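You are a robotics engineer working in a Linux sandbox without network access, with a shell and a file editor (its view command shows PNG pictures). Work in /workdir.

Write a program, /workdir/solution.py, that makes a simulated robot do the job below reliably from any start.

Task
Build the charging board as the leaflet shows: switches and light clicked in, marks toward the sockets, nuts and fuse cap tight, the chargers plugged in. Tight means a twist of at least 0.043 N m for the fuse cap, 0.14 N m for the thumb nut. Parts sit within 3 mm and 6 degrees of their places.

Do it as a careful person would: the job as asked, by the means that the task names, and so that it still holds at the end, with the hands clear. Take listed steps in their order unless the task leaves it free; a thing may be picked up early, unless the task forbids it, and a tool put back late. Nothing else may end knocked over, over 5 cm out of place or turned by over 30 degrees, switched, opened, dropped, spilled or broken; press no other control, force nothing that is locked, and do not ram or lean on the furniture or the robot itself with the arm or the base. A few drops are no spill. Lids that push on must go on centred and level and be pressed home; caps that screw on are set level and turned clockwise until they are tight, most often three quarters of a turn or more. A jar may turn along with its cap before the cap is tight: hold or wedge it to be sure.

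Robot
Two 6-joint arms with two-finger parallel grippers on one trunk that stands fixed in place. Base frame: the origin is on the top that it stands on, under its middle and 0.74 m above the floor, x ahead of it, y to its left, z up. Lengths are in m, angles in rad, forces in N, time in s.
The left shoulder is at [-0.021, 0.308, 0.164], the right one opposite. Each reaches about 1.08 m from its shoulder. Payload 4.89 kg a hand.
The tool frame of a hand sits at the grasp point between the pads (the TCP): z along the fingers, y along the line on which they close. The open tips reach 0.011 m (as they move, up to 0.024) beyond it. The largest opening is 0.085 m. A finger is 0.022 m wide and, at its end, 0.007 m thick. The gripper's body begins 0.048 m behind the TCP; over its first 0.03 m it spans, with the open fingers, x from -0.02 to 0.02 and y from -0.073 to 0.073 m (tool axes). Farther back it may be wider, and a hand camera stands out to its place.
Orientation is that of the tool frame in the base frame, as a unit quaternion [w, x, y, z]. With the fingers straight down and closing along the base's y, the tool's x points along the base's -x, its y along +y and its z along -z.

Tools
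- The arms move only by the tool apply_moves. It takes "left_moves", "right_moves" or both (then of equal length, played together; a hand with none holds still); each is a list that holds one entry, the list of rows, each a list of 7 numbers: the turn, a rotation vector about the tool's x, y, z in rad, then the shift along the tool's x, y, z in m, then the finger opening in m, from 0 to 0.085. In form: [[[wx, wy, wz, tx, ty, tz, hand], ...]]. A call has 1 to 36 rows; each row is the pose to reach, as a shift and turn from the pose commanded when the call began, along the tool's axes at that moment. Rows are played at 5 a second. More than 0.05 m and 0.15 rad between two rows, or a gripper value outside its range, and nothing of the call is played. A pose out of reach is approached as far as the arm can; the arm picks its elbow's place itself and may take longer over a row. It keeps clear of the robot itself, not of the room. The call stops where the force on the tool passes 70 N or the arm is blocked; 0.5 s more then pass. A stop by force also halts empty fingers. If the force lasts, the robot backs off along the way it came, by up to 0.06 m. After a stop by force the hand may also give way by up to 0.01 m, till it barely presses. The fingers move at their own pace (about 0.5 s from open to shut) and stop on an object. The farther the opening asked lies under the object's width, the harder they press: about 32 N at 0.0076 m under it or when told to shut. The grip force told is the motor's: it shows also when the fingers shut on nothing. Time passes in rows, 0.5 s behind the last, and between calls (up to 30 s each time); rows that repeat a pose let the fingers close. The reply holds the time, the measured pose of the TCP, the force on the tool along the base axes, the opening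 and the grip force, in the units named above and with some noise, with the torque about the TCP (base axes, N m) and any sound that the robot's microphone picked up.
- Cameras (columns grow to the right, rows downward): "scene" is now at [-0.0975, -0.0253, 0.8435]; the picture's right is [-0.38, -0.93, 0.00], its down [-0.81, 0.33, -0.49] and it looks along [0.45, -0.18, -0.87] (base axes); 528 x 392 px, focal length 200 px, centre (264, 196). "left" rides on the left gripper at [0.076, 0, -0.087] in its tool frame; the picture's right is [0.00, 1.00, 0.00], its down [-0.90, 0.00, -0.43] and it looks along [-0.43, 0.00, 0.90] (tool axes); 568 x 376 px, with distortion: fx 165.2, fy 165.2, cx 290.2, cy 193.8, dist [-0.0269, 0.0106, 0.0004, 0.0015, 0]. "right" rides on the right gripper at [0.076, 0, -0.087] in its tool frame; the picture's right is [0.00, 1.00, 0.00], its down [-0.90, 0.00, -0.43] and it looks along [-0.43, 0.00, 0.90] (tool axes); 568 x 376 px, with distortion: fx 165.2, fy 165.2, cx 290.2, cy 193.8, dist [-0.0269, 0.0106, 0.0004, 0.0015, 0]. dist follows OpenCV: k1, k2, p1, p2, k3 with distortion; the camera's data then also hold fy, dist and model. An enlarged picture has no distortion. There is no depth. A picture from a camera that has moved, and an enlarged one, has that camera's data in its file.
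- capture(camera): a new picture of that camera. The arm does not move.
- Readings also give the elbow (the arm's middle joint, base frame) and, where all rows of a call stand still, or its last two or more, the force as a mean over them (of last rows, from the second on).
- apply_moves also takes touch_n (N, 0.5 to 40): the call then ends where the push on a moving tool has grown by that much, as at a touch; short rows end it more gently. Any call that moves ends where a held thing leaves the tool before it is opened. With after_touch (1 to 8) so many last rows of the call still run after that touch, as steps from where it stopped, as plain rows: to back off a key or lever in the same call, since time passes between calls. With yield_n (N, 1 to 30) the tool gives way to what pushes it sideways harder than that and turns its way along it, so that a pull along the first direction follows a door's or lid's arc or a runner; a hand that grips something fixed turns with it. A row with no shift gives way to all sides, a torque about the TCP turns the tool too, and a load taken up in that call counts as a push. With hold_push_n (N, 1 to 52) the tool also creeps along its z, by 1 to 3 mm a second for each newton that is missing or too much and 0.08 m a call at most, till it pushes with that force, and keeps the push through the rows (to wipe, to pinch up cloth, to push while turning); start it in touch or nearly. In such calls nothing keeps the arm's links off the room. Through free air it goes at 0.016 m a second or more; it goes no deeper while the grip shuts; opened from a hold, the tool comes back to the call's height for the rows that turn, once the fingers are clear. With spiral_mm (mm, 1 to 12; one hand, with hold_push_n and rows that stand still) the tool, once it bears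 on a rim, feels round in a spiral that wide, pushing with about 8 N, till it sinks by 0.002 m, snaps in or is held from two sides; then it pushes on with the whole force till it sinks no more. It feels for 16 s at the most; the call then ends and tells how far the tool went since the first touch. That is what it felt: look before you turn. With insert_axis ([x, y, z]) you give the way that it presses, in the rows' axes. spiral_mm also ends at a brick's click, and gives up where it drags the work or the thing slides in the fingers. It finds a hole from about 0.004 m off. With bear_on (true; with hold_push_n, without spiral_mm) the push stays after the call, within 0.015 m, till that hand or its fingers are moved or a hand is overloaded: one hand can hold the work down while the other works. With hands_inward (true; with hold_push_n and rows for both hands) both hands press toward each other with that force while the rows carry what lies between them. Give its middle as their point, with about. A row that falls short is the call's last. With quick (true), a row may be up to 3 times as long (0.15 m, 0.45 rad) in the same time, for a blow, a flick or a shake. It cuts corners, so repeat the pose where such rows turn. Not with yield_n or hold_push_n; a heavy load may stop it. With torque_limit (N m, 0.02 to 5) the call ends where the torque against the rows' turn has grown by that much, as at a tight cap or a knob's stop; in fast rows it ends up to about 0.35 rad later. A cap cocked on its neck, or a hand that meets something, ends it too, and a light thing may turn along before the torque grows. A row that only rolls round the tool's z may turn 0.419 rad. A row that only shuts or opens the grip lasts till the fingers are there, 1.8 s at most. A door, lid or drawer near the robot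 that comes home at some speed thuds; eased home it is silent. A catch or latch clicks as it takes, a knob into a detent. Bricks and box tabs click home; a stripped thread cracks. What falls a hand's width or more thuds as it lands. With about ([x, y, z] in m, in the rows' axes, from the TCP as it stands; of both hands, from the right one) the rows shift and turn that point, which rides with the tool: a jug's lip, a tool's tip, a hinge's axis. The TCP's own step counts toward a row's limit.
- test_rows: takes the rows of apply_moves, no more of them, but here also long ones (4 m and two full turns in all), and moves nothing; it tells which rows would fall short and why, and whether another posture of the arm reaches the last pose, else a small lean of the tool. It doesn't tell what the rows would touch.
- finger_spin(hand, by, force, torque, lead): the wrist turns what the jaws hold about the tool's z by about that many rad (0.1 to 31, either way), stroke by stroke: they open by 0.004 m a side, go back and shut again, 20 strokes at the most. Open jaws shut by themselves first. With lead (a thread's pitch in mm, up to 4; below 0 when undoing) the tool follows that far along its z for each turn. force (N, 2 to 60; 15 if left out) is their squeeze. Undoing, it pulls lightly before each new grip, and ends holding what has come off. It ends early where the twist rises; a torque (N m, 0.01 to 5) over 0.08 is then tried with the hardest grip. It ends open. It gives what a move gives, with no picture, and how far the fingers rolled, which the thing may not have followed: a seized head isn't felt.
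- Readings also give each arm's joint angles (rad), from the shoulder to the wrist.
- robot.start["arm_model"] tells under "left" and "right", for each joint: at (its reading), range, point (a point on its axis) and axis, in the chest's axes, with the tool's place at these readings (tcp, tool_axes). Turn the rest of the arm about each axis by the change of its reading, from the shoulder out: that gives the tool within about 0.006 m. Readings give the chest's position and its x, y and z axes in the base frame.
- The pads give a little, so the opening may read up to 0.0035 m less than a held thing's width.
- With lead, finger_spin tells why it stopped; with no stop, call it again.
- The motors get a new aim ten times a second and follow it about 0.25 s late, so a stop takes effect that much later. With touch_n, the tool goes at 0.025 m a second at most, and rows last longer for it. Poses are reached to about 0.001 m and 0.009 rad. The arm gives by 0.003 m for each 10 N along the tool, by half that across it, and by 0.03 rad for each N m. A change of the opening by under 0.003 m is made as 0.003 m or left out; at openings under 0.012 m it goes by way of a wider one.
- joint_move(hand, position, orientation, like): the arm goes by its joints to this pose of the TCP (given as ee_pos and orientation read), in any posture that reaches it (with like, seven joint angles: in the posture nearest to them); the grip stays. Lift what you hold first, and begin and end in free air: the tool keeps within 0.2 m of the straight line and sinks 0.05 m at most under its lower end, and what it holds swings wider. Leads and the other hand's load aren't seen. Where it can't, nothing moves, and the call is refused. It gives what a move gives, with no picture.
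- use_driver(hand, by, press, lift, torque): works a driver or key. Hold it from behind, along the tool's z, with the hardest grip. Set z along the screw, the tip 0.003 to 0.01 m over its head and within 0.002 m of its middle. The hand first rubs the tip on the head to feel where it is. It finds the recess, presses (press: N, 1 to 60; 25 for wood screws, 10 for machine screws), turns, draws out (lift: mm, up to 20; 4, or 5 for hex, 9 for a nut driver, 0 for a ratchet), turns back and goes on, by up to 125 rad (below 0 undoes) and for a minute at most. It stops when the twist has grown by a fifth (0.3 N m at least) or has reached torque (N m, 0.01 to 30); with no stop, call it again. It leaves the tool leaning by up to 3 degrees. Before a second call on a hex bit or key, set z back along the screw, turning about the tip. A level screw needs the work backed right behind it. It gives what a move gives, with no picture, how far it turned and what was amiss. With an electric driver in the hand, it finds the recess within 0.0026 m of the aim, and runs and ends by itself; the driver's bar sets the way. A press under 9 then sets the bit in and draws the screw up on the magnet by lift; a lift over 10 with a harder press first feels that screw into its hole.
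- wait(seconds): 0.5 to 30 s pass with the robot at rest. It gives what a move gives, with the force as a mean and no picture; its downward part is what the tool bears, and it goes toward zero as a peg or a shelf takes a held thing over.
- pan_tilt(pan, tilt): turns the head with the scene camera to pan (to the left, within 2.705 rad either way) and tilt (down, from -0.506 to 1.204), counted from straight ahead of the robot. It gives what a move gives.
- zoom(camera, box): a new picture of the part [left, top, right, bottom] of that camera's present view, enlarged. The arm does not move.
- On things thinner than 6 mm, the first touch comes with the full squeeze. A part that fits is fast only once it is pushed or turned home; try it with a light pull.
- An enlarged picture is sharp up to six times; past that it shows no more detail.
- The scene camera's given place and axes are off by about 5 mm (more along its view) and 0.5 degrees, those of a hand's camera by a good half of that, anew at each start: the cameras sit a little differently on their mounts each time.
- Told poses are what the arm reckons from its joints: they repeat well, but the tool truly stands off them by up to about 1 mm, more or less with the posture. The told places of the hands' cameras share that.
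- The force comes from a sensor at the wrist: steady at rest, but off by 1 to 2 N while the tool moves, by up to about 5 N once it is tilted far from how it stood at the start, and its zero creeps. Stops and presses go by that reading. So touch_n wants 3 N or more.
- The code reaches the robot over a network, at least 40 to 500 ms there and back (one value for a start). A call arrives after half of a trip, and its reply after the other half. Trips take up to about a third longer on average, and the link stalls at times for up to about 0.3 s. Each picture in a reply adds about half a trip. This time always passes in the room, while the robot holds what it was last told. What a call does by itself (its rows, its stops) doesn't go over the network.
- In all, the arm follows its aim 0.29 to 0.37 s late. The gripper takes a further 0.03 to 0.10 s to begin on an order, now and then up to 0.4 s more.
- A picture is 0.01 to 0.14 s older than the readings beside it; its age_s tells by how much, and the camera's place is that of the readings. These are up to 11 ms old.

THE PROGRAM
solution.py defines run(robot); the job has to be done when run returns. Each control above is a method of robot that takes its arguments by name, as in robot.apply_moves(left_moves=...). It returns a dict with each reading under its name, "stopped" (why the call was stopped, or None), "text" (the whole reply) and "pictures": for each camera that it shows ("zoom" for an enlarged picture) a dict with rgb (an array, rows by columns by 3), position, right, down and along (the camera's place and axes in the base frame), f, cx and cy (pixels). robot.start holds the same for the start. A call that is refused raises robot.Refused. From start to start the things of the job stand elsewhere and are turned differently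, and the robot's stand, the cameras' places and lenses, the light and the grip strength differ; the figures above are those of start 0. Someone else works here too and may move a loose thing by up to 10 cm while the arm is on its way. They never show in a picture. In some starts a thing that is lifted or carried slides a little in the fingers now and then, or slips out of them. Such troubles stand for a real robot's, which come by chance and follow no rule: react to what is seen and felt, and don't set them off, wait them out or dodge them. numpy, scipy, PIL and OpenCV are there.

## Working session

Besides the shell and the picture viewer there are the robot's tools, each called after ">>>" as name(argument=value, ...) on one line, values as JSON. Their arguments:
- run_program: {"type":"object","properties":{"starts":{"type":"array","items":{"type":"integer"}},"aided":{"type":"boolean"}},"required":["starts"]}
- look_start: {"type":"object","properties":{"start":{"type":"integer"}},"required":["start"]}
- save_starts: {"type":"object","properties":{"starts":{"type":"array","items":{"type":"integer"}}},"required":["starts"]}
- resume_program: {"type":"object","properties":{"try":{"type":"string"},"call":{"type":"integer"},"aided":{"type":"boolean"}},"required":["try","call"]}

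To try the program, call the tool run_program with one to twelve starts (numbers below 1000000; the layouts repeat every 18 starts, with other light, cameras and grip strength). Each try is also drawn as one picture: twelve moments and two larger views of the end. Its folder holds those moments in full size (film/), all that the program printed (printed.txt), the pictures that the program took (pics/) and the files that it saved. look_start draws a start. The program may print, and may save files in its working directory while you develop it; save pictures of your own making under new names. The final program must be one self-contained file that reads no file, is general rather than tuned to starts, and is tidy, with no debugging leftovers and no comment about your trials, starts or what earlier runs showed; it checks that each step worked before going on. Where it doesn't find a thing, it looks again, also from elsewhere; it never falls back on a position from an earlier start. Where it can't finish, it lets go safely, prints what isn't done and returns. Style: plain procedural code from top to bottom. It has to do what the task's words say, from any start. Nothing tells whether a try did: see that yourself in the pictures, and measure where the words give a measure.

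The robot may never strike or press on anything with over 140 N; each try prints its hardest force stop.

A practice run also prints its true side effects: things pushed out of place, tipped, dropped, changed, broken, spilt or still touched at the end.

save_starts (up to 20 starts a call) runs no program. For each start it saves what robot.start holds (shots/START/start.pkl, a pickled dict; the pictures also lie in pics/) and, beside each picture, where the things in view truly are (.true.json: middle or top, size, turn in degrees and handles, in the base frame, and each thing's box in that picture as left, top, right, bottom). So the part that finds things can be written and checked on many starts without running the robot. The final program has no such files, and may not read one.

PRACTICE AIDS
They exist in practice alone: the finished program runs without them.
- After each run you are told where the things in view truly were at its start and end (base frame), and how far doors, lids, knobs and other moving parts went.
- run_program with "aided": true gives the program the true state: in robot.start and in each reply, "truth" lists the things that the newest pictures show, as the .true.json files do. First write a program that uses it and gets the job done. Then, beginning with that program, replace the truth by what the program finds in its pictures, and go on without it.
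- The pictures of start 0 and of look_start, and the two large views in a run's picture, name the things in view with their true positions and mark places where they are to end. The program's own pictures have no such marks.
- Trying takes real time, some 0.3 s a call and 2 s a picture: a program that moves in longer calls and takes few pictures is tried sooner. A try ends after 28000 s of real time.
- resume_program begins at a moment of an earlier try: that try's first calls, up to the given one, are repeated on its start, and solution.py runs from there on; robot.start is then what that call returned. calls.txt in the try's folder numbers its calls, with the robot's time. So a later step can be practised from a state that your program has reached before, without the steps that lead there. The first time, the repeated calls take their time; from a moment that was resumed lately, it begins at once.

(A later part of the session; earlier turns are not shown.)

```bash
cd /workdir; ls; wc -l src/*.py; cat build.sh; ls runs | tail -20
```

```text
__pycache__
build.sh
dev
pics
runs
shots
solution.py
src
start0
tmp
    65 src/10_poses.py
   144 src/20_models.py
   197 src/40_arm.py
   262 src/45_motion.py
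   285 src/50_vision.py
   270 src/55_finding.py
   132 src/60_survey.py
   144 src/65_looking.py
   201 src/70_planning.py
   129 src/75_handling.py
   105 src/80_fitting.py
    72 src/90_run.py
  2006 total
#!/bin/bash
# build.sh            -> final solution.py ; build.sh dev/a.py dev/b.py -> dev build with these appended
cd /workdir; cat src/*.py "$@" > solution.py; python -m py_compile solution.py && wc -l solution.py
017_start22
017_start24
017_start28
017_start30
017_start31
017_start32
017_start33
017_start34
017_start35
018_start0
018_start4
018_start9
019_start36
019_start40
019_start43
019_start45
020_start0
020_start1
020_start2
020_start3
```

```bash
cd /workdir; cat src/10_poses.py src/20_models.py src/40_arm.py
```

```text
"""Build the charging board of the leaflet: sockets, switches, light, cover, nuts, fuse, cap and chargers.

Things are found by matching small solid models to the pictures. A part that lies wrongly, or where
no upright grip reaches it, is first set down upright on a free spot (a charger in the wooden rack).
It is then taken from above, lined up with its place in the hand's own picture, and pushed or
screwed home. Poses are 4 x 4 matrices in the base frame.
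"""
import re
from itertools import product

import cv2
import numpy as np
from scipy.sparse.csgraph import dijkstra
from scipy.spatial import ConvexHull
from scipy.spatial.transform import Rotation

PI = np.pi
EX, EY, EZ = np.eye(3)
MM = 0.001


# ---------------------------------------------------------------- poses

def turn(vector):
    """Rotation matrix of a rotation vector."""
    return cv2.Rodrigues(np.asarray(vector, float))[0]


def turn_vector(matrix):
    return Rotation.from_matrix(matrix[:3, :3]).as_rotvec()


def pose(place=(0, 0, 0), rotation=None):
    T = np.eye(4)
    T[:3, 3] = place
    if rotation is not None:
        T[:3, :3] = rotation
    return T


def shift(x, y, z):
    return pose((x, y, z))


def spin(axis, angle):
    return pose(rotation=turn(axis * angle))


def inverse(T):
    return pose(-T[:3, :3].T @ T[:3, 3], T[:3, :3].T)


def carry(T, points):
    return np.asarray(points) @ T[:3, :3].T + T[:3, 3]


def nudged(T, change):
    """T shifted by change[:3] and turned about its own origin by change[3:], in the outer axes."""
    return pose(T[:3, 3] + change[:3], turn(change[3:]) @ T[:3, :3])


def apart(A, B):
    """Distance and angle between two poses."""
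    cosine = (np.trace(A[:3, :3].T @ B[:3, :3]) - 1) / 2
    return np.linalg.norm(A[:3, 3] - B[:3, 3]), np.arccos(np.clip(cosine, -1, 1))


# ---------------------------------------------------------------- shapes of the things (mm)

# Colours, and how dark and how light each may look beside the table (natural logarithm).
GREY, WHITE, BLACK, GLOSS, SHADE, WINDOW, BRASS, DULL, RED, ORANGE, BROWN, WALL, WOOD, GROOVE, STEEL = range(15)
PALETTE = np.array([(85, 90, 93), (184, 185, 182), (29, 29, 30), (40, 40, 41), (93, 92, 83), (57, 59, 62), (127, 97, 47), (51, 39, 17),
                    (147, 42, 37), (161, 89, 32), (90, 59, 42), (52, 32, 21), (137, 108, 71), (74, 57, 38), (127, 127, 121)], np.float32)
DARKEST = np.array([-0.08, 0.5, -2.5, -2.5, -0.5, -0.7, -1.2, -1.5, -0.6, -0.4, -0.6, -1.5, -0.6, -1.0, -0.2], np.float32)
LIGHTEST = np.array([0.06, 0.95, -0.5, 0.15, 0.35, 0.0, 0.45, -0.3, -0.1, 0.15, -0.1, -0.3, 0.35, -0.1, 0.9], np.float32)
FILM = 0.02
FEET, BASE_TOP, COVER_TOP, RACK_TOP, STAND_TOP = 0.002, 0.036, 0.008, 0.03, 0.013
COLUMNS = (-60, 0, 60, 120)
STUDS = ((-159, 4), (159, -4))
HOLDER = (-115, 33)


def block(x, y, width, depth, z0, z1, corner=0.0, edge=0.0):
    """Corner points of a box, with its upright edges (corner) or all its edges (edge) rounded."""
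    radius = max(corner, edge)
    arc = np.linspace(0, PI / 2, 5 if radius > 1.5 else 3 if radius else 1)
    points = []
    for lean in arc if edge else [0.0]:
        r = radius - edge * (1 - np.cos(lean))
        inset = edge * (1 - np.sin(lean))
        for sx, sy, z in ((sx, sy, z) for sx in (-1, 1) for sy in (-1, 1) for z in (z0 + inset, z1 - inset)):
            points += [(x + sx * (width / 2 - radius + r * np.cos(a)), y + sy * (depth / 2 - radius + r * np.sin(a)), z)
                       for a in arc]
    return np.array(points) * MM


def drum(x, y, *rings):
    """Points of an upright body of revolution; each ring is (diameter, height)."""
    angles = np.arange(24) * PI / 12
    return np.array([(x + d / 2 * np.cos(a), y + d / 2 * np.sin(a), z) for d, z in rings for a in angles]) * MM


def patch(x, y, width, depth, z):
    return block(x, y, width, depth, z, z + FILM)


def spot(x, y, diameter, z):
    return drum(x, y, (diameter, z), (diameter, z + FILM))


def slanted(points):
    """Tips what lies above a switch's frame to the slope of its rocker."""
    return points - np.outer((points[:, 2] > 31 * MM) * points[:, 1] * 0.097, EZ)


def shape(solids, spacing=1.5):
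    """A model made of convex solids (points, colour): their faces, and samples along their edges."""
    model = {"planes": [], "colours": [], "points": [], "bounds": [], "boxes": []}
    samples = []
    for points, colour in solids:
        hull = ConvexHull(points)
        normals = hull.equations[:, :3]
        middle, half = (points.max(0) + points.min(0)) / 2, np.ptp(points, axis=0) / 2
        model["planes"].append(hull.equations[np.unique(hull.equations.round(5), axis=0, return_index=True)[1]])
        model["colours"].append(colour)
        model["points"].append(points[hull.vertices])
        model["bounds"].append((middle, np.linalg.norm(points - middle, axis=1).max()))
        if half.min() > 0.8 * MM and colour != WINDOW:
            circular = np.linalg.norm((points - middle)[:, :2], axis=1).max() < 1.01 * half[:2].min()
            model["boxes"].append((pose(middle), half, half[0] if circular else 0.0))
        for i, neighbours in enumerate(hull.neighbors):
            for k, j in enumerate(neighbours):
                bend = normals[i] @ normals[j]
                if j < i or bend > 0.9999:
                    continue
                a, b = points[np.delete(hull.simplices[i], k)]
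                length = np.linalg.norm(b - a)
                count = int(length / (spacing * MM) + 0.7)
                samples += [(*(a + (b - a) * (n + 0.5) / count), *((b - a) / length), *normals[i], *normals[j], bend < 0.75)
                            for n in range(count)]
    model["edges"] = np.array(samples)
    model["hull"] = np.vstack(model["points"])[ConvexHull(np.vstack(model["points"])).vertices]
    model["middle"] = (model["hull"].max(0) + model["hull"].min(0)) / 2
    model["radius"] = np.linalg.norm(model["hull"] - model["middle"], axis=1).max()
    return model


def openings(socket, extra, z0, z1):
    """The pockets of the base, or the windows of the cover."""
    holes = [block(x, 33, socket, socket, z0, z1) for x in COLUMNS]
    holes += [block(x, -37, 22 + extra, 38 + extra, z0, z1) for x in COLUMNS]
    return holes + [block(-112, -37, 34 + extra, 38 + extra, z0, z1), drum(-157, -45, (13.9 + extra, z0), (13.9 + extra, z1))]


def switch_shape(width, rocker, mark):
    return shape([(block(0, 0, width, 38, 0, 18, edge=0.8), BLACK), (block(0, 0, width, 38, 18, 30, edge=0.8), WHITE),
                  (slanted(block(0, 0, width - 4.3, 29.8, 29, 32.6)), rocker),
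                  (slanted(block(0, 9.7, 10.1, 5.6, 32.6, 32.7)), mark)], 1.0)


def charger_shape(colour, sheen):
    """A charger; the sheen on its rounded edges makes it look that much smaller."""
    pins = [block(0, 11.1, 3.8, 7.8, -22.2, 0), block(11.1, -11.1, 6, 3.8, -17.4, 0), block(-11.1, -11.1, 6, 3.8, -17.4, 0)]
    port = [(patch(0, -7.5, 13.6, 6.6, 34), STEEL), (patch(0, -7.5, 11.6, 4.6, 34 + FILM), BLACK)]
    return shape([(block(0, 0, 42 - sheen, 44 - sheen, sheen / 2, 34 - sheen / 2, edge=4), colour)] + port + [(pin, BRASS) for pin in pins], 1.0)


def leaflet_shape():
    lean = spin(EX, np.arctan2(262, 147))
    model = shape([(carry(lean, block(0, 150, 424, 300, -1, 0)), WHITE)], 5.0)
    model["boxes"] = [(lean @ shift(0, 0.15, -0.01), np.array([0.217, 0.157, 0.015]), 0.0),
                      (shift(0, 0.17, 0.13), np.array([0.217, 0.035, 0.13]), 0.0)]
    return model


MODELS = {
    "base": shape([(block(0, 0, 350, 136, 2, 36, corner=6), WHITE), (drum(*HOLDER, (15.9, 36), (15.9, 49)), BLACK)]
                  + [(drum(x, y, (5.9, 36), (5.9, 53), (4, 54)), BRASS) for x, y in STUDS]
                  + [(hole, SHADE) for hole in openings(50.8, 0.8, 36, 36 + FILM)], 2.0),
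    "cover": shape([(block(0, 0, 350, 136, 0, 8, corner=6), BROWN), (block(23.5, -4.5, 221, 12, 8, 21), BROWN),
                    (patch(23.5, -4.5, 220.7, 11.3, 21), WHITE)] + [(spot(x, y, 7.6, 8), BLACK) for x, y in STUDS]
                   + [(hole, WINDOW) for hole in openings(45.2, 1.2, 0, 8 + FILM) + [drum(*HOLDER, (17.4, 0), (17.4, 8 + FILM))]], 2.0),
    "leaflet": leaflet_shape(),
    "rack": shape([(block(0, y, 260, 10, 0, 30, edge=0.8), WOOD) for y in (-23, 23)]
                  + [(block(0, y, 259, 2 * FILM, 4.5, 29.4), GROOVE) for y in (-18, 18)] + [(block(0, 0, 260, 36, 0, 4.5), GROOVE)], 2.0),
    "stand": shape([(block(0, 0, 40, 40, 0, 13, corner=1.2), WOOD)], 1.0),
    "socket": shape([(block(0, 0, 50, 50, 0, 18, corner=3), BLACK), (block(0, 0, 44.1, 44.1, 18, 30, corner=2.5), WHITE),
                     (patch(0, 11.1, 4.7, 8.7, 30), BLACK), (patch(11.1, -11.1, 7, 4.7, 30), BLACK),
                     (patch(-11.1, -11.1, 7, 4.7, 30), BLACK)], 1.0),
    "main switch": switch_shape(34, RED, WHITE),
    "small switch": switch_shape(22, WHITE, RED),
    "pilot light": shape([(drum(0, 0, (11.7, 0), (13.6, 1), (13.6, 23.8)), BLACK),
                          (drum(0, 0, (13.8, 23.8), (13.8, 31.8), (7.7, 34.9)), ORANGE)], 1.0),
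    "thumb nut": shape([(drum(0, 0, (16, 0), (16, 6.5)), DULL), (drum(0, 0, (22, 6.5), (22, 17)), DULL),
                        (spot(0, 0, 21.9, 17), BRASS), (spot(0, 0, 7.7, 17 + FILM), DULL)], 1.0),
    "fuse": shape([(drum(0, 0, (5.5, 0), (5.5, 25)), STEEL)], 0.7),
    "fuse cap": shape([(drum(0, 0, (24, 0), (24, 16.8), (20, 19)), BLACK)], 1.0),
    "white charger": charger_shape(WHITE, 0),
    "black charger": charger_shape(BLACK, 0.8),
}
COUNTS = {"base": 1, "cover": 1, "leaflet": 1, "rack": 1, "stand": 1, "socket": 4, "main switch": 1, "small switch": 4,
          "pilot light": 1, "thumb nut": 2, "fuse": 1, "fuse cap": 1, "white charger": 2, "black charger": 2}
LARGE = ("leaflet", "cover", "base", "rack")
ROUND = ("pilot light", "thumb nut", "fuse", "fuse cap")
CHARGERS = ("white charger", "black charger")
FURNITURE = LARGE + ("stand",)
LYING = CHARGERS + ("small switch", "pilot light")

state = {}


# ---------------------------------------------------------------- the arms and what they must keep clear of
# A posture is (heading, reach, height, pitch, bend, roll): the first joint, the TCP's place in the arm's plane,
# the wrist's pitch in that plane, and the last two joints. The left arm is the mirror image of the right one.

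HANDS = ("left", "right")
MIRROR = {"left": np.array([1.0, -1, 1]), "right": np.ones(3)}
FOOT = np.array([0.06, -0.42, 0.0])
SHOULDER = FOOT + 0.164 * EZ
UPPER, FORE, OFFSET, WRIST, TOOL = 0.425, 0.392, 0.134, 0.1, 0.2421
WIDEST = 0.085
PACE = np.array([2.4, 4.5, 4.5, 1.4, 1.4, 1.4])
MAST = [(shift(0, 0, 0.02), np.array([0.051, 0.051, 0.02]), 0.051),
        (shift(0, 0, 0.06), np.array([0.045, 0.035, 0.03]), 0.02),
        (shift(-0.028, 0, 0.097), np.array([0.096, 0.026, 0.011]), 0.0),
        (shift(-0.087, 0, 0.45) @ spin(EY, -0.204), np.array([0.02, 0.02, 0.36]), 0.02),
        (shift(-0.14, 0, 0.85), np.array([0.1, 0.1, 0.08]), 0.1)]
MAST += [(pose(FOOT * MIRROR[hand] + 0.02 * EZ), np.array([0.077, 0.077, 0.02]), 0.077) for hand in HANDS]


def other(hand):
    return HANDS[hand == "left"]


def tip_reach(opening):
    """How far the finger tips stand beyond the TCP."""
    return np.sqrt(0.0575 ** 2 - (opening / 2 - 0.0055) ** 2) - 0.033


def postures(hand, tools):
    """The postures that give these tool poses."""
    tools = np.reshape(tools, (-1, 4, 4))
    place, x, z = (tools[:, :3, k] * MIRROR[hand] for k in (3, 0, 2))
    wrist = place - TOOL * z - FOOT
    spread = np.maximum(np.hypot(wrist[:, 0], wrist[:, 1]), OFFSET)
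    heading = (np.arctan2(wrist[:, 1], wrist[:, 0]) - np.arcsin(OFFSET / spread) + PI) % (2 * PI) - PI
    out = np.stack([np.cos(heading), np.sin(heading), 0 * heading], axis=1)
    pitch = np.arctan2(-np.sum(z * out, axis=1), -z[:, 2])
    bend = np.arccos(np.clip(np.sum(z * np.cross(EZ, out), axis=1), -1, 1))
    zero = np.outer(np.sin(pitch), EZ) - np.cos(pitch)[:, None] * out
    roll = np.arctan2(np.sum(x * np.cross(z, zero), axis=1), np.sum(x * zero, axis=1))
    return np.stack([heading, np.sum((place - FOOT) * out, axis=1), place[:, 2], pitch, bend, roll], axis=1)


def arm(hand, postures_):
    """For each posture: the tool's pose, the links as capsules (start, end, radius), and whether the joints allow it."""
    heading, reach, height, pitch, bend, roll = np.reshape(postures_, (-1, 6)).T[:, :, None]
    out = np.cos(heading) * EX + np.sin(heading) * EY
    side = np.cross(EZ, out)
    ahead = np.cos(pitch) * out - np.sin(pitch) * EZ
    z = np.cos(bend) * side - np.sin(bend) * (np.sin(pitch) * out + np.cos(pitch) * EZ)
    x = -np.cos(roll) * ahead - np.sin(roll) * np.cross(z, ahead)
    place = FOOT + reach * out + (OFFSET + TOOL * np.cos(bend)) * side + height * EZ
    wrist = place - TOOL * z
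    knee = wrist - WRIST * ahead - OFFSET * side
    far, high = np.sum((knee - SHOULDER) * out, axis=1, keepdims=True), (knee - SHOULDER)[:, 2:]
    fold = np.arccos(np.clip((far ** 2 + high ** 2 - UPPER ** 2 - FORE ** 2) / (2 * UPPER * FORE), -1, 1))
    lift = np.arctan2(far, high) - np.arctan2(FORE * np.sin(fold), UPPER + FORE * np.cos(fold))
    elbow = SHOULDER + UPPER * (np.sin(lift) * out + np.cos(lift) * EZ)
    joints = np.hstack([heading, lift, fold, lift + fold - pitch, bend, roll, far + WRIST * np.cos(pitch)])
    allowed = np.all((joints > (-2.92, -1.6, 0.25, -1.1, 0.35, -3.02, 0.07)) & (joints < (2.92, 1.9, 2.8, 4.7, 2.8, 3.02, 2)), axis=1)
    links = [(FOOT + 0 * out, SHOULDER + 0.02 * EZ + 0 * out, 0.064),
             (SHOULDER + 0.04 * side, SHOULDER + 0.158 * side, 0.062),
             (SHOULDER + 0.138 * side, elbow + 0.138 * side, 0.052),
             (elbow + 0.02 * side, elbow + 0.15 * side, 0.062),
             (elbow + 0.007 * side, knee + 0.007 * side, 0.042),
             (knee - 0.013 * side, knee + 0.127 * side, 0.042),
             (wrist - 0.11 * ahead, wrist + 0.01 * ahead, 0.042),
             (wrist - 0.02 * z, wrist + 0.1 * z, 0.042)]
    mirror = MIRROR[hand]
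    x, z = x * mirror, z * mirror
    tools = np.tile(np.eye(4), (len(x), 1, 1))
    tools[:, :3] = np.stack([x, np.cross(z, x), z, place * mirror], axis=2)
    return tools, [(a * mirror, b * mirror, radius) for a, b, radius in links], allowed


def effort(a, b):
    """About how many seconds an arm needs between postures."""
    return np.linalg.norm((a - b) * PACE, axis=-1)


def hand_balls(opening):
    """The gripper as balls (x, y, z, radius) in the tool frame."""
    tip, y = tip_reach(opening), opening / 2
    lever = np.array([0.057 + 0.1 * opening, -0.062 - 0.29 * opening])
    knuckle = np.array([y + 0.025, tip - 0.048])
    finger = [(x, y + 0.0035, tip - z, 0.0035) for x in (-0.0075, -0.0025, 0.0025, 0.0075) for z in (0.0035, 0.009, 0.016, 0.024, 0.032)]
    finger += [(x, y + d, tip, 0.0) for x in (-0.011, 0.011) for d in (0, 0.007)]
    finger += [(x, y + 0.009, tip - z, 0.004) for x in (-0.004, 0.004) for z in (0.01, 0.018, 0.027)]
    finger += [(x, y + 0.01, tip - 0.044, 0.009) for x in (-0.009, 0.009)]
    finger += [(x, 0.5 * y + 0.011, 0.5 * tip - 0.061, 0.009) for x in (-0.012, 0.012)]
    finger += [(x, *(knuckle + (lever - knuckle) * k), 0.0085) for x in (-0.007, 0.007) for k in (0, 0.33, 0.67, 1)]
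    finger += [(0, 0.012, -0.067, 0.02), (0, 0.024, -0.085, 0.021)]
    body = [(0, 0, -0.122, 0.041), (0.026, 0, -0.108, 0.013), (0.082, 0, -0.098, 0.021), (0.055, 0, -0.112, 0.012),
            (-0.041, 0, -0.095, 0.022), (-0.041, 0, -0.112, 0.022)]
    return np.vstack([finger, np.array(finger) * (1, -1, 1, 1), body])


def load_balls(kind, grip):
    """A held thing as balls in the tool frame; grip is its pose in that frame."""
    balls = []
    for frame, half, _ in MODELS[kind]["boxes"]:
        radius = min(half.min(), 0.004)
        step = 0.02 if kind in LARGE else 0.014
        axes = [np.linspace(radius - h, h - radius, int(2 * (h - radius) / step) + 2) for h in half]
        points = np.unique(np.stack(np.meshgrid(*axes), axis=-1).reshape(-1, 3), axis=0)
        balls += [(*point, radius) for point in carry(grip @ frame, points)]
    return np.array(balls)


def boxes_of(things):
    """Boxes (frame, half size, corner radius) round these things."""
    return [(thing["T"] @ frame, half, corner) for thing in things for frame, half, corner in MODELS[thing["kind"]]["boxes"]]


def all_but(*skipped):
    return [thing for thing in state["things"] if not any(thing is o for o in skipped)]


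def box_gaps(balls, boxes, within=0.04):
    """For each set of balls (set, ball, 4), its least gap to the boxes, up to within."""
    gaps = np.full(len(balls), within)
    if not len(boxes) or not len(balls):
        return gaps
    frames, halves = np.array([box[0] for box in boxes]), np.array([box[1] for box in boxes])
    extents = np.einsum("nij,nj->ni", np.abs(frames[:, :3, :3]), halves) + within
    lows, highs = frames[:, :3, 3] - extents, frames[:, :3, 3] + extents
    low, high = balls[..., :3] - balls[..., 3:], balls[..., :3] + balls[..., 3:]
    near = np.all((low.min(1)[:, None] < highs) & (high.max(1)[:, None] > lows), axis=2)
    for k in np.flatnonzero(near.any(0)):
        sets = np.flatnonzero(near[:, k])
        i, j = np.nonzero(low[sets, :, 2] < highs[k, 2])
        chosen, corner = balls[sets[i], j], boxes[k][2]
        q = np.abs((chosen[:, :3] - frames[k, :3, 3]) @ frames[k, :3, :3]) - halves[k] + (corner, corner, 0)
        flat = np.hypot(np.maximum(q[:, 0], 0), np.maximum(q[:, 1], 0)) + np.minimum(q[:, :2].max(1), 0) - corner
        gap = np.hypot(np.maximum(flat, 0), np.maximum(q[:, 2], 0)) + np.minimum(np.maximum(flat, q[:, 2]), 0)
        np.minimum.at(gaps, sets[i], gap - chosen[:, 3])
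    return gaps


def capsule_gaps(balls, capsules):
    """For each set of balls, its least gap to the capsules (one for all sets, or one for each)."""
    gaps = np.full(max([len(balls)] + [len(a) for a, _, _ in capsules]), np.inf)
    for a, b, radius in capsules:
        axis, offset = (b - a)[:, None], balls[..., :3] - a[:, None]
        along = np.clip(np.sum(offset * axis, axis=2) / np.sum(axis * axis, axis=2), 0, 1)
        gaps = np.minimum(gaps, (np.linalg.norm(offset - along[..., None] * axis, axis=2) - balls[..., 3]).min(1) - radius)
    return gaps


def placed(tools, balls):
    """Balls of the tool frame, for each tool pose."""
    points = np.einsum("nij,kj->nki", tools[:, :3, :3], balls[:, :3]) + tools[:, None, :3, 3]
    return np.concatenate([points, np.broadcast_to(balls[None, :, 3:], (*points.shape[:2], 1))], axis=2)


def link_balls(links):
    balls = []
    for a, b, radius in links:
        for k in np.linspace(0, 1, int(np.linalg.norm(b[0] - a[0]) / (0.7 * radius)) + 2):
            balls.append(np.hstack([a + (b - a) * k, np.full((len(a), 1), radius)]))
    return np.stack(balls, axis=1)


def whole_arm(hand, postures_):
    """An arm with its empty hand, as capsules."""
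    tools, links, _ = arm(hand, postures_)
    ends = [((0, 0, -0.1), (0, 0, -0.03), 0.045), ((0, -0.05, -0.06), (0, 0.05, -0.06), 0.045),
            ((0, -0.04, -0.005), (0, 0.04, -0.005), 0.03), ((-0.04, 0, -0.1), (0.08, 0, -0.1), 0.028)]
    return links + [(tools[:, :3] @ (*a, 1), tools[:, :3] @ (*b, 1), radius) for a, b, radius in ends]


def slack(hand, postures_, balls, boxes, beside, margin, wary=0.027):
    """By how much each posture keeps more than the needed room; below zero it is not to be taken.

    The balls of the hand and its load keep margin from the table and the boxes, and wary from the arms.
    The links keep a fixed room from all that, from the wall and the mast, and from the capsules beside.
    Postures that the robot has turned down are shunned.
    """
    postures_ = np.reshape(postures_, (-1, 6))
    result = np.full(len(postures_), -1.0)
    allowed = np.flatnonzero(arm(hand, postures_)[2])
    for first in range(0, len(allowed), 300):
        chosen = allowed[first:first + 300]
        tools, links, _ = arm(hand, postures_[chosen])
        fingers, upper, lower = placed(tools, balls), link_balls(links[1:4]), link_balls(links[4:])
        limbs = np.concatenate([upper, lower], axis=1)
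        gaps = [box_gaps(fingers, boxes) - margin, (fingers[..., 2] - fingers[..., 3]).min(1) - margin,
                box_gaps(fingers, state["room"]) - 0.02, box_gaps(fingers, MAST) - 0.004,
                (capsule_gaps(fingers, links[:3] + beside) - wary) / 4, capsule_gaps(fingers, links[4:6]) - 0.02,
                box_gaps(limbs, boxes) - max(margin, 0.012), (limbs[..., 2] - limbs[..., 3]).min(1) - 0.012,
                box_gaps(limbs, state["room"]) - 0.02, box_gaps(limbs, MAST) - 0.018, capsule_gaps(limbs, beside) - 0.025,
                capsule_gaps(lower, links[:2]) - 0.034, capsule_gaps(link_balls(links[6:]), links[2:3]) - 0.036]
        gaps += [0.1 * (effort(postures_[chosen], barred) - 0.12) for barred in state["barred"][hand]]
        result[chosen] = np.min(gaps, axis=0)
    return result
```

```bash
cd /workdir; cat src/45_motion.py src/70_planning.py
```

```text
# ---------------------------------------------------------------- moving

CRUISE = 0.072
ROOM = 0.012


def note_reply(reply):
    """Keep the newest readings, and move what the hands hold along with them."""
    state["reply"] = {**state["reply"], "stopped": None, **reply}
    for hand in HANDS:
        if hand + "_ee_pos" in reply:
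            w, x, y, z = reply[hand + "_orientation"]
            note_tool(hand, pose(reply[hand + "_ee_pos"], Rotation.from_quat([x, y, z, w]).as_matrix()))
    return state["reply"]


def note_tool(hand, T):
    state["tool"][hand] = T
    if hand in state["held"]:
        state["held"][hand]["T"] = T @ state["held"][hand]["grip"]


def call(control, **arguments):
    return note_reply(getattr(state["robot"], control)(**arguments))


def tool(hand):
    return state["tool"][hand]


def posture(hand):
    return postures(hand, tool(hand))[0]


def gap(hand):
    """The measured opening of the fingers."""
    return float(np.clip(state["reply"][hand + "_opening"], 0, WIDEST))


def raised(T, height):
    return shift(0, 0, height) @ T


def line(A, B, step=0.02, swing=0.1):
    """Poses on the straight way from A to B."""
    change = np.concatenate([B[:3, 3] - A[:3, 3], turn_vector(B @ inverse(A))])
    count = int(max(np.linalg.norm(change[:3]) / step, np.linalg.norm(change[3:]) / swing)) + 1
    return [nudged(A, change * (k + 1) / count) for k in range(count)]


def rows_to(hand, tools, swing):
    """Rows for as many of these poses as one call can take, with at most swing between them; turns run on past a half turn."""
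    rows = [np.zeros(7)]
    for step in inverse(tool(hand)) @ np.array(tools[:36]):
        short = turn_vector(step)
        long = short * (1 - 2 * PI / max(np.linalg.norm(short), 1e-9))
        nearer = min((short, long), key=lambda vector: np.linalg.norm(vector - rows[-1][:3]))
        if len(rows) > 1 and np.linalg.norm(nearer - rows[-1][:3]) > swing:
            break
        rows.append(np.array([*nearer, *step[:3, 3], state["opening"][hand]]))
    return np.array(rows[1:])


def play(hand, tools, opening=None, **options):
    """Lead the tool through these poses; gives why it was stopped, or None."""
    if opening is not None:
        state["opening"][hand] = float(np.clip(opening, 0, WIDEST))
    stopped = None
    while len(tools) and not stopped:
        tools = line(tool(hand), tools[0], 0.047, 0.14) + tools[1:]
        rows = rows_to(hand, tools, 0.148)
        stopped = call("apply_moves", **{hand + "_moves": [rows.tolist()]}, **options)["stopped"]
        if not options and apart(tool(hand), tools[len(rows) - 1])[0] > 0.015:
            stopped = stopped or "it fell short"
        tools = tools[len(rows):]
    return stopped


def accepted(hand, tools):
    """Ask the robot whether it can lead the tool through these poses, and bar a posture that it turns down."""
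    tools = tools[::-len(tools) // 36][::-1]
    found = re.search(r"\(row (\d+)", call("test_rows", **{hand + "_moves": [rows_to(hand, tools, 0.8).tolist()]})["text"])
    if found:
        state["barred"][hand].append(postures(hand, tools[int(found[1]) - 1])[0])
    return not found


def set_fingers(hand, opening):
    """Open or shut the fingers where they stand."""
    play(hand, [tool(hand)], opening)


def stump(hand):
    """The part of an arm that cannot get out of the way, as capsules."""
    return arm(hand, np.zeros(6))[1][:1]


def transit_slack(hand, postures_, balls, boxes, beside):
    """Like slack, for postures on the way: these keep more room, and the hand stays above loose things."""
    tools = arm(hand, postures_)[0]
    lowest = (tools[:, 2, :3] @ balls[:, :3].T + tools[:, 2, 3:] - balls[:, 3]).min(1)
    return np.minimum(slack(hand, postures_, balls, boxes, beside, ROOM), (lowest - state["cruise"]) / 4)


def between(a, b, step=0.05):
    """Postures on the straight way from a to b."""
    count = int(np.abs((b - a) * PACE).max() / step) + 1
    return a + (b - a) * np.arange(1, count + 1)[:, None] / count


def find_way(start, goal, room, spreads):
    """The corners of a short way between two postures on which room(postures) is not negative, or None.

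    Near its ends the way may be as cramped as they are. Detours are sought as far out as spreads says.
    """
    def free(a, b):
        way = between(a, b)
        needed = np.min([min(room_, 0) * np.clip(1.5 - np.abs((way - end) * PACE).max(1) / 0.4, 0, 1.05)
                         for end, room_ in zip((start, goal), ends)], axis=0)
        return all(np.all(room(way[::-stride]) >= needed[::-stride]) for stride in (6, 1))

    ends = room(np.array([start, goal]))
    if ends[1] < -0.009:
        return None
    if free(start, goal):
        return [start, goal]
    random = np.random.default_rng(0)
    for spread in spreads:
        nodes = start + (goal - start) * np.clip(random.uniform(-0.3, 1.3, (400, 1)), 0, 1)
        nodes += random.normal(size=(400, 6)) * spread * (0.3, 0.15, 0, 0.3, 0.3, 0.5) * random.uniform(size=(400, 1))
        nodes[:, 2] += random.uniform(0, 0.15 + 0.15 * spread, 400)
        nodes = np.vstack([start, goal, nodes[room(nodes) > 0.005][:100]])
        costs = effort(nodes[:, None], nodes) + 0.2
        checked = set()
        for _ in range(250):
            lengths, before = dijkstra(costs, indices=0, return_predecessors=True)
            if np.isinf(lengths[1]):
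                break
            way = [1]
            while way[0]:
                way.insert(0, before[way[0]])
            for leg in zip(way, way[1:]):
                if leg not in checked and not free(*nodes[list(leg)]):
                    costs[leg] = costs[leg[::-1]] = np.inf
                    break
                checked.add(leg)
            else:
                return list(nodes[way])
    return None


def way_rows(hand, corners):
    """Tool poses along a way, as far apart as rows may be, with a rest at each corner."""
    rows = []
    for a, b in zip(corners, corners[1:]):
        tools = arm(hand, np.vstack([a, between(a, b, 0.02)]))[0]
        steps = [max(np.array(apart(A, B)) / (0.044, 0.13)) for A, B in zip(tools, tools[1:])]
        covered = np.concatenate([[0], np.cumsum(steps)])
        shares = np.interp(np.linspace(0, covered[-1], int(covered[-1]) + 2)[1:], covered, np.linspace(0, 1, len(covered)))
        leg = list(arm(hand, a + (b - a) * shares[:, None])[0])
        rows += leg + leg[-1:]
    return rows


def rise(hand, low, room):
    """The lowest pose straight above low from which the hand can travel."""
    tops = [raised(low, height) for height in np.arange(0, 0.25, 0.01)]
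    gaps = room(postures(hand, tops))
    return tops[np.argmax(np.minimum(gaps, 0.0005))]


def perches(hand):
    """Postures in which an idle arm can wait, the nearest first."""
    now = posture(hand)
    grid = np.array([(heading, reach, height, 0, PI / 2, np.clip(now[5], -2.8, 2.8)) for heading in np.arange(-2.8, 1.21, 0.2)
                     for reach in (0.25, 0.4, 0.55, 0.7) for height in (0.35, 0.5)])
    grid = grid[slack(hand, grid, hand_balls(WIDEST), boxes_of(state["things"]), whole_arm(other(hand), posture(other(hand))), 0.03) > 0]
    return grid[np.argsort(effort(grid, now))]


def make_room(hand, tools):
    """Move this arm, if need be, out of the way of the other one, which is to pass through these poses."""
    swept = link_balls(whole_arm(other(hand), postures(other(hand), tools))).reshape(1, -1, 4)
    if capsule_gaps(swept, whole_arm(hand, posture(hand))[1:])[0] > 0.035:
        return True
    choices = perches(hand)
    gaps = capsule_gaps(swept, whole_arm(hand, choices)[1:])
    order = np.argsort(effort(choices, posture(hand)) + 80 * np.maximum(0.1 - gaps, 0))
    return perch(hand, choices[order[gaps[order] > 0.025]])


def back_off(hand):
    """Draw an arm away from the other one's side."""
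    choices = perches(hand)
    away = arm(hand, choices)[0][:, 1, 3] * -MIRROR[hand][1]
    perch(hand, choices[np.argsort(effort(choices, posture(hand)) + 30 * np.maximum(0.35 - away, 0))])


def route(hand, goal, beside, spreads=(0.3, 1.0, 2.0)):
    """Tool poses from here straight up and across, to the lowest pose over goal that is fit for travel; or None."""
    load = state["held"].get(hand)
    balls = np.vstack([hand_balls(gap(hand)), load_balls(load["kind"], load["grip"])]) if load else hand_balls(max(gap(hand), state["opening"][hand]))
    boxes = boxes_of(all_but(load))

    def room(postures_):
        return transit_slack(hand, postures_, balls, boxes, beside)

    here = tool(hand)
    first, last = rise(hand, here, room), rise(hand, goal, room)
    corners = find_way(*postures(hand, [first, last]), room, spreads)
    if corners is None:
        return None
    up = line(here, first) + [first] if apart(here, first)[0] > 0.002 else []
    return up + way_rows(hand, corners)


def follow(hand, tools, opening=None):
    stopped = play(hand, tools, opening)
    distance, angle = apart(tool(hand), tools[-1])
    if stopped or distance > 0.01 or angle > 0.06:
        raise RuntimeError(f"the {hand} arm did not arrive: {stopped or 'it fell short'}")


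def perch(hand, goals):
    """Move an idle arm to one of the first of these postures, round the other arm as it stands; tells whether there was a way."""
    beside = whole_arm(other(hand), posture(other(hand)))
    for spreads, count in (((), 2), ((0.5,), 2), ((), 15), ((1.0, 2.0), 2)):
        for goal in arm(hand, goals[:count])[0]:
            tools = route(hand, goal, beside, spreads)
            if tools and accepted(hand, tools):
                follow(hand, tools)
                return True
    return False


def travel(hand, goal, least=0.0):
    """Bring the tool over goal, at least so high; the other arm makes room for that, and for the way down."""
    for _ in range(4):
        tools = route(hand, raised(goal, least), stump(other(hand)))
        down = line(tools[-1], goal, 0.03) if tools else []
        if not tools or any(effort(postures(hand, down), barred).min() < 0.05 for barred in state["barred"][hand]):
            break
        if not make_room(other(hand), tools + down):
            back_off(hand)
        elif accepted(hand, tools + down):
            state["busy"] = hand
            return follow(hand, tools)
    state["barred"][hand].append(postures(hand, goal)[0])
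    raise RuntimeError(f"the {hand} arm finds no way")


def lower(hand, goal, touch=5.0):
    """Go level till over goal, then gently down to it or to a touch; gives how far above it the tool ended."""
    over = raised(goal, max(tool(hand)[2, 3] - goal[2, 3], 0))
    play(hand, line(tool(hand), over) + line(over, goal) + [goal], touch_n=touch)
    return tool(hand)[2, 3] - goal[2, 3]


def lift(hand, height):
    follow(hand, line(tool(hand), raised(tool(hand), height)))


# ---------------------------------------------------------------- choosing grips
# A move tells the hand, the grip (the thing's pose in the tool frame), the width pinched, the opening before that,
# the tool's pose for picking, and the pose (relative to the carrier, if any) in which the thing is to end.

# What the fingers pinch to shift a thing (mm): its widths along x and y, and from where to where along its z.
BODY = {"socket": (50, 50, 1, 18), "main switch": (34, 38, 1, 29), "small switch": (22, 38, 1, 29),
        "pilot light": (13.7, 13.7, 1, 31), "thumb nut": (22, 22, 7, 17), "fuse": (5.5, 5.5, 0, 25),
        "fuse cap": (24, 24, 1, 17), "white charger": (42, 44, 4, 30), "black charger": (42, 44, 4, 30)}
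# What they pinch to fit it: the widths along x and y, and where the finger tips may end, the best place first.
HEAD = {"socket": (44.1, 44.1, [(0, 0, 20.5)]), "main switch": (34, 38, [(0, 0, 21)]), "small switch": (22, 38, [(0, 0, 21)]),
        "pilot light": (0, 13.7, [(0, 0, 22)]), "cover": (0, 12, [(0, -4.5, 14.3), (25, -4.5, 14.3)]),
        "thumb nut": (0, 22, [(0, 0, 10.5)]), "fuse": (0, 5.5, [(0, 0, 12)]), "fuse cap": (0, 24, [(0, 0, 7)]),
        **dict.fromkeys(CHARGERS, (42, 44, [(0, 0, 12), (0, 0, 18)]))}
# What is screwed on: its pitch (mm), how far the hand follows it each turn (mm), and the twist (N m) that it gets.
THREADS = {"thumb nut": (1.0, 0.5, 0.2), "fuse cap": (2.0, 2.0, 0.07)}
RELEASE = 0.005
FINGER_ROOM = 0.002


def grip_on(across, toward, tip, width):
    """The grip whose fingers close along across, point toward, and end at tip, all in the thing's frame."""
    return inverse(pose(tip - toward * tip_reach(width), np.column_stack([np.cross(across, toward), across, toward])))


def same_poses(kind, T):
    """The poses in which a thing cannot be told from how it is; a round one that lies gets a level y axis."""
    if kind not in ROUND:
        return [T]
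    if abs(T[2, 2]) > 0.7:
        return [T @ spin(EZ, k * PI / 6) for k in range(12)]
    return [T @ spin(EZ, np.arctan2(T[2, 1], T[2, 0]))]


def hand_room(hand, tools, opening, boxes, wary=0.027):
    """The slack of the hand at each of these poses, and on its way straight down to them."""
    tools, gaps = np.array(tools), np.ones(len(tools))
    for height in (0, 0.04, 0.09):
        left = gaps > 0
        stances = postures(hand, raised(tools[left], height))
        gaps[left] = np.minimum(gaps[left], slack(hand, stances, hand_balls(opening), boxes, stump(other(hand)), FINGER_ROOM, wary))
    return gaps


def discomfort(gaps):
    """What it costs to have only so much slack."""
    return 1000 * np.maximum(0.003 - gaps, 0)


def picks(thing, hand, grip, width, T):
    """The ways in which a hand can take a thing with this grip."""
    tools = np.array([start @ inverse(grip) for start in T])
    boxes = boxes_of(state["things"] if "real" not in thing else all_but(thing["real"]))
    for play_, penalty in ((0.016, 0), (0.009, 2)):
        gaps = hand_room(hand, tools, width + play_, boxes, 0.017)
        if gaps.max() > 0:
            return [{"hand": hand, "grip": grip, "width": width, "opening": width + play_, "pick": pick,
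                     "cost": penalty + discomfort(room) + 0.7 * effort(posture(hand), stance) + 3 * (hand != state["busy"])}
                    for pick, stance, room in zip(tools, postures(hand, tools), gaps) if room > 0]
    return []


def seatings(kind, seat, leans):
    """The hands, grips and seats with which such a thing can be fitted from above, the fingers leaning by one of these angles."""
    *widths, tips = HEAD[kind]
    seats, boxes = np.array(same_poses(kind, seat)), boxes_of(all_but(*loose(kind)))
    results = []
    for hand, lean in product(HANDS, leans):
        for across, width in zip((EX, EY, -EX, -EY), MM * np.array(widths * 2)):
            for tip in tips if width and (kind not in ROUND or across[1] > 0) else ():
                grip = grip_on(across, turn(across * lean) @ -EZ, MM * np.array(tip) + 0.01 * abs(lean) * EZ, width)
                tools = board()["T"] @ seats @ inverse(grip)
                gaps = hand_room(hand, tools, width + RELEASE, boxes)
                if gaps.max() > 0:
                    results.append((hand, grip, width, seats[gaps > 0], postures(hand, tools[gaps > 0]), discomfort(gaps[gaps > 0])))
                    break
    return results


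def final_move(thing, ways):
    """The best move that takes a thing from where it stands to its seat, or None."""
    moves = []
    for hand, grip, width, seats, stances, costs in ways if thing["T"][2, 2] > 0.95 else ():
        for move in picks(thing, hand, grip, width, same_poses(thing["kind"], thing["T"])):
            total = costs + effort(stances, postures(hand, move["pick"])) + 0.5 * np.abs(stances[:, 5]) + 8 * stances[:, 1]
            moves.append(dict(move, final=True, carrier=board(), target=seats[total.argmin()], cost=move["cost"] + total.min()))
    return min(moves, key=lambda move: move["cost"], default=None)


def pinch_point(kind, across, toward, ups, depth):
    """Where the finger tips best end on a thing, and the share of it that they cover.

    The thing rests with each of ups upward, and the fingers keep within depth of its top.
    """
    wide_x, wide_y, low, high = np.array(BODY[kind]) * MM
    side, half = np.cross(across, EZ), 0.0 if kind in ROUND else (wide_y if across[0] else wide_x) / 2 - 0.002
    face = grid(np.linspace(-half, half, 9), np.linspace(low, high, 15)).reshape(-1, 2) @ [side, EZ]
    tips = grid(np.arange(-0.025, 0.0251, MM), np.arange(low - 0.01, high + 0.01, MM)).reshape(-1, 2) @ [side, EZ]
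    edge = np.cross(across, toward)
    for up in ups:
        floor = max((MODELS[kind]["points"][0] @ up).min(), (MODELS[kind]["hull"] @ up).max() - depth)
        tips = tips[tips @ up - 0.011 * abs(edge @ up) > floor + FINGER_ROOM + 0.0006]
    if not len(tips):
        return None, 0.0
    offsets = face - tips[:, None]
    covered = (np.abs(offsets @ edge) < 0.0105) & (offsets @ toward < -0.0005) & (offsets @ toward > -0.026)
    merit = covered.mean(1) - 5 * np.linalg.norm(covered @ face / np.maximum(covered.sum(1), 1)[:, None] - face.mean(0), axis=1)
    return tips[merit.argmax()], covered[merit.argmax()].mean()


def resting_places(thing, rest):
    """Free places where a thing can be set down, turned as rest is: the carrier, if any, and the poses relative to it."""
    kind, real = thing["kind"], thing.get("real", thing)
    turned = np.array([spin(EZ, k * PI / 8) @ rest for k in range(16)])
    if kind in CHARGERS and rest[2, 2] > 0.9:
        if not of_kind("rack"):
            return None, np.zeros((0, 4, 4))
        pins = np.vstack(MODELS[kind]["points"][-3:]) @ turned[:, 1, :3].T
        turned[:, 1, 3] = -(pins.max(0) + pins.min(0)) / 2
        carrier, spots = of_kind("rack")[0], np.array([(x, 0, RACK_TOP) for x in np.arange(-0.1, 0.101, 0.02)])
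        world, needed = carry(carrier["T"], spots), 0.008
    else:
        turned = np.array([rested(kind, T) for T in turned])
        carrier, spots, needed = None, table_spots(0.04, 0.07), 0.025
        world = spots
    balls = np.column_stack([world + 0.015 * EZ, np.full(len(world), MODELS[kind]["radius"] * 0.85)])
    free = box_gaps(balls[:, None], boxes_of(all_but(real, carrier)) + MAST) > needed
    for point in state["taken"]:
        free &= np.linalg.norm((world - point)[:, :2], axis=1) > 0.05
    return carrier, np.array([pose(spot_) @ T for spot_ in spots[free] for T in turned]).reshape(-1, 4, 4)


def pinches(kind, up, upright):
    """The grips that shift a thing which has this side up: with each its width, how the thing will then lie, and a cost."""
    for across, width in zip((EX, EY, -EX, -EY), MM * np.array(BODY[kind][:2] * 2)):
        if abs(across @ up) > 0.3 or (kind in ROUND and up[2] > 0.7 and across[1] <= 0):
            continue
        for then in (EZ,) if upright else (EZ, np.cross(across, EZ), np.cross(EZ, across)):
            if then @ up > 0.5:
                styles = [(0, 1), (0.5, 1), (-0.5, 1), (0.8, 1), (-0.8, 1), (0, 0.012)]
            else:
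                styles = [(lean, 1) for lean in (0, 0.13, -0.13, 0.26, -0.26) if then @ up > -0.5]
            for lean, depth in styles:
                toward = turn(across * lean) @ -(up + then)
                toward -= across * (across @ toward)
                toward /= np.linalg.norm(toward)
                tip, cover = pinch_point(kind, across, toward, (up, then), depth)
                if cover > 0.14:
                    rest = pose(rotation=np.array([np.cross(across, then), across, then]))
                    yield grip_on(across, toward, tip, width), width, rest, 2 * abs(lean) - 6 * cover


def shifting_moves(thing, goal, upright):
    """Moves that set a thing down elsewhere, if so asked only upright, the best first."""
    starts, boxes = same_poses(thing["kind"], thing["T"]), boxes_of(all_but(thing.get("real", thing)))
    moves = []
    for (grip, width, rest, cost), hand in product(pinches(thing["kind"], starts[0][2, :3], upright), HANDS):
        for move in sorted(picks(thing, hand, grip, width, starts), key=lambda move: move["cost"])[:1]:
            carrier, targets = resting_places(thing, rest)
            tools = (carrier["T"] if carrier else np.eye(4)) @ targets @ inverse(grip)
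            stances = postures(hand, tools)
            to_foot = np.hypot(tools[:, 0, 3] - FOOT[0], np.abs(tools[:, 1, 3]) + FOOT[1])
            costs = (move["cost"] + cost + effort(stances, postures(hand, move["pick"]))
                     + 5 * np.linalg.norm(tools[:, :2, 3] - goal[:2, 3], axis=1) + 60 * np.maximum(0.28 - to_foot, 0))
            order = np.argsort(costs)
            order = order[arm(hand, stances[order])[2]]
            order = order[spread_out(len(order), 150, 10)]
            moves += [dict(move, final=False, carrier=carrier, target=targets[k], cost=costs[k] + discomfort(room))
                      for k, room in zip(order, hand_room(hand, tools[order], width + 0.012, boxes)) if room > 0]
    return sorted(moves, key=lambda move: move["cost"])


def spread_out(length, count, dense):
    """About so many places in a list of this length, the first ones close together."""
    return np.unique(np.geomspace(dense, length + dense, count, endpoint=False).astype(int) - dense)[:length]


def end_pose(move):
    return move["carrier"]["T"] @ move["target"] if move["carrier"] else move["target"]


def plan(thing, seat):
    """The first move of the shortest way to bring a thing to its seat on the board, or None."""
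    def first_move(thing_, stops):
        if not stops:
            return final_move(thing_, ways)
        moves = shifting_moves(thing_, board()["T"] @ seat, stops == 1)
        for k in spread_out(len(moves), 30 if stops == 1 else 6, 1):
            if first_move({"kind": kind, "T": end_pose(moves[k]), "real": thing}, stops - 1):
                return moves[k]
        return None

    kind, ways = thing["kind"], []
    for leans in [(0,)] + [(0.15, -0.15), (0.3, -0.3)] * (kind not in THREADS and kind != "cover"):
        if not ways or (kind == "fuse" and "on" in thing):
            ways = seatings(kind, seat, leans)
            move = final_move(thing, ways)
            if move:
                return move
    return (first_move(thing, 1) or first_move(thing, 2)) if ways and kind in BODY else None
```

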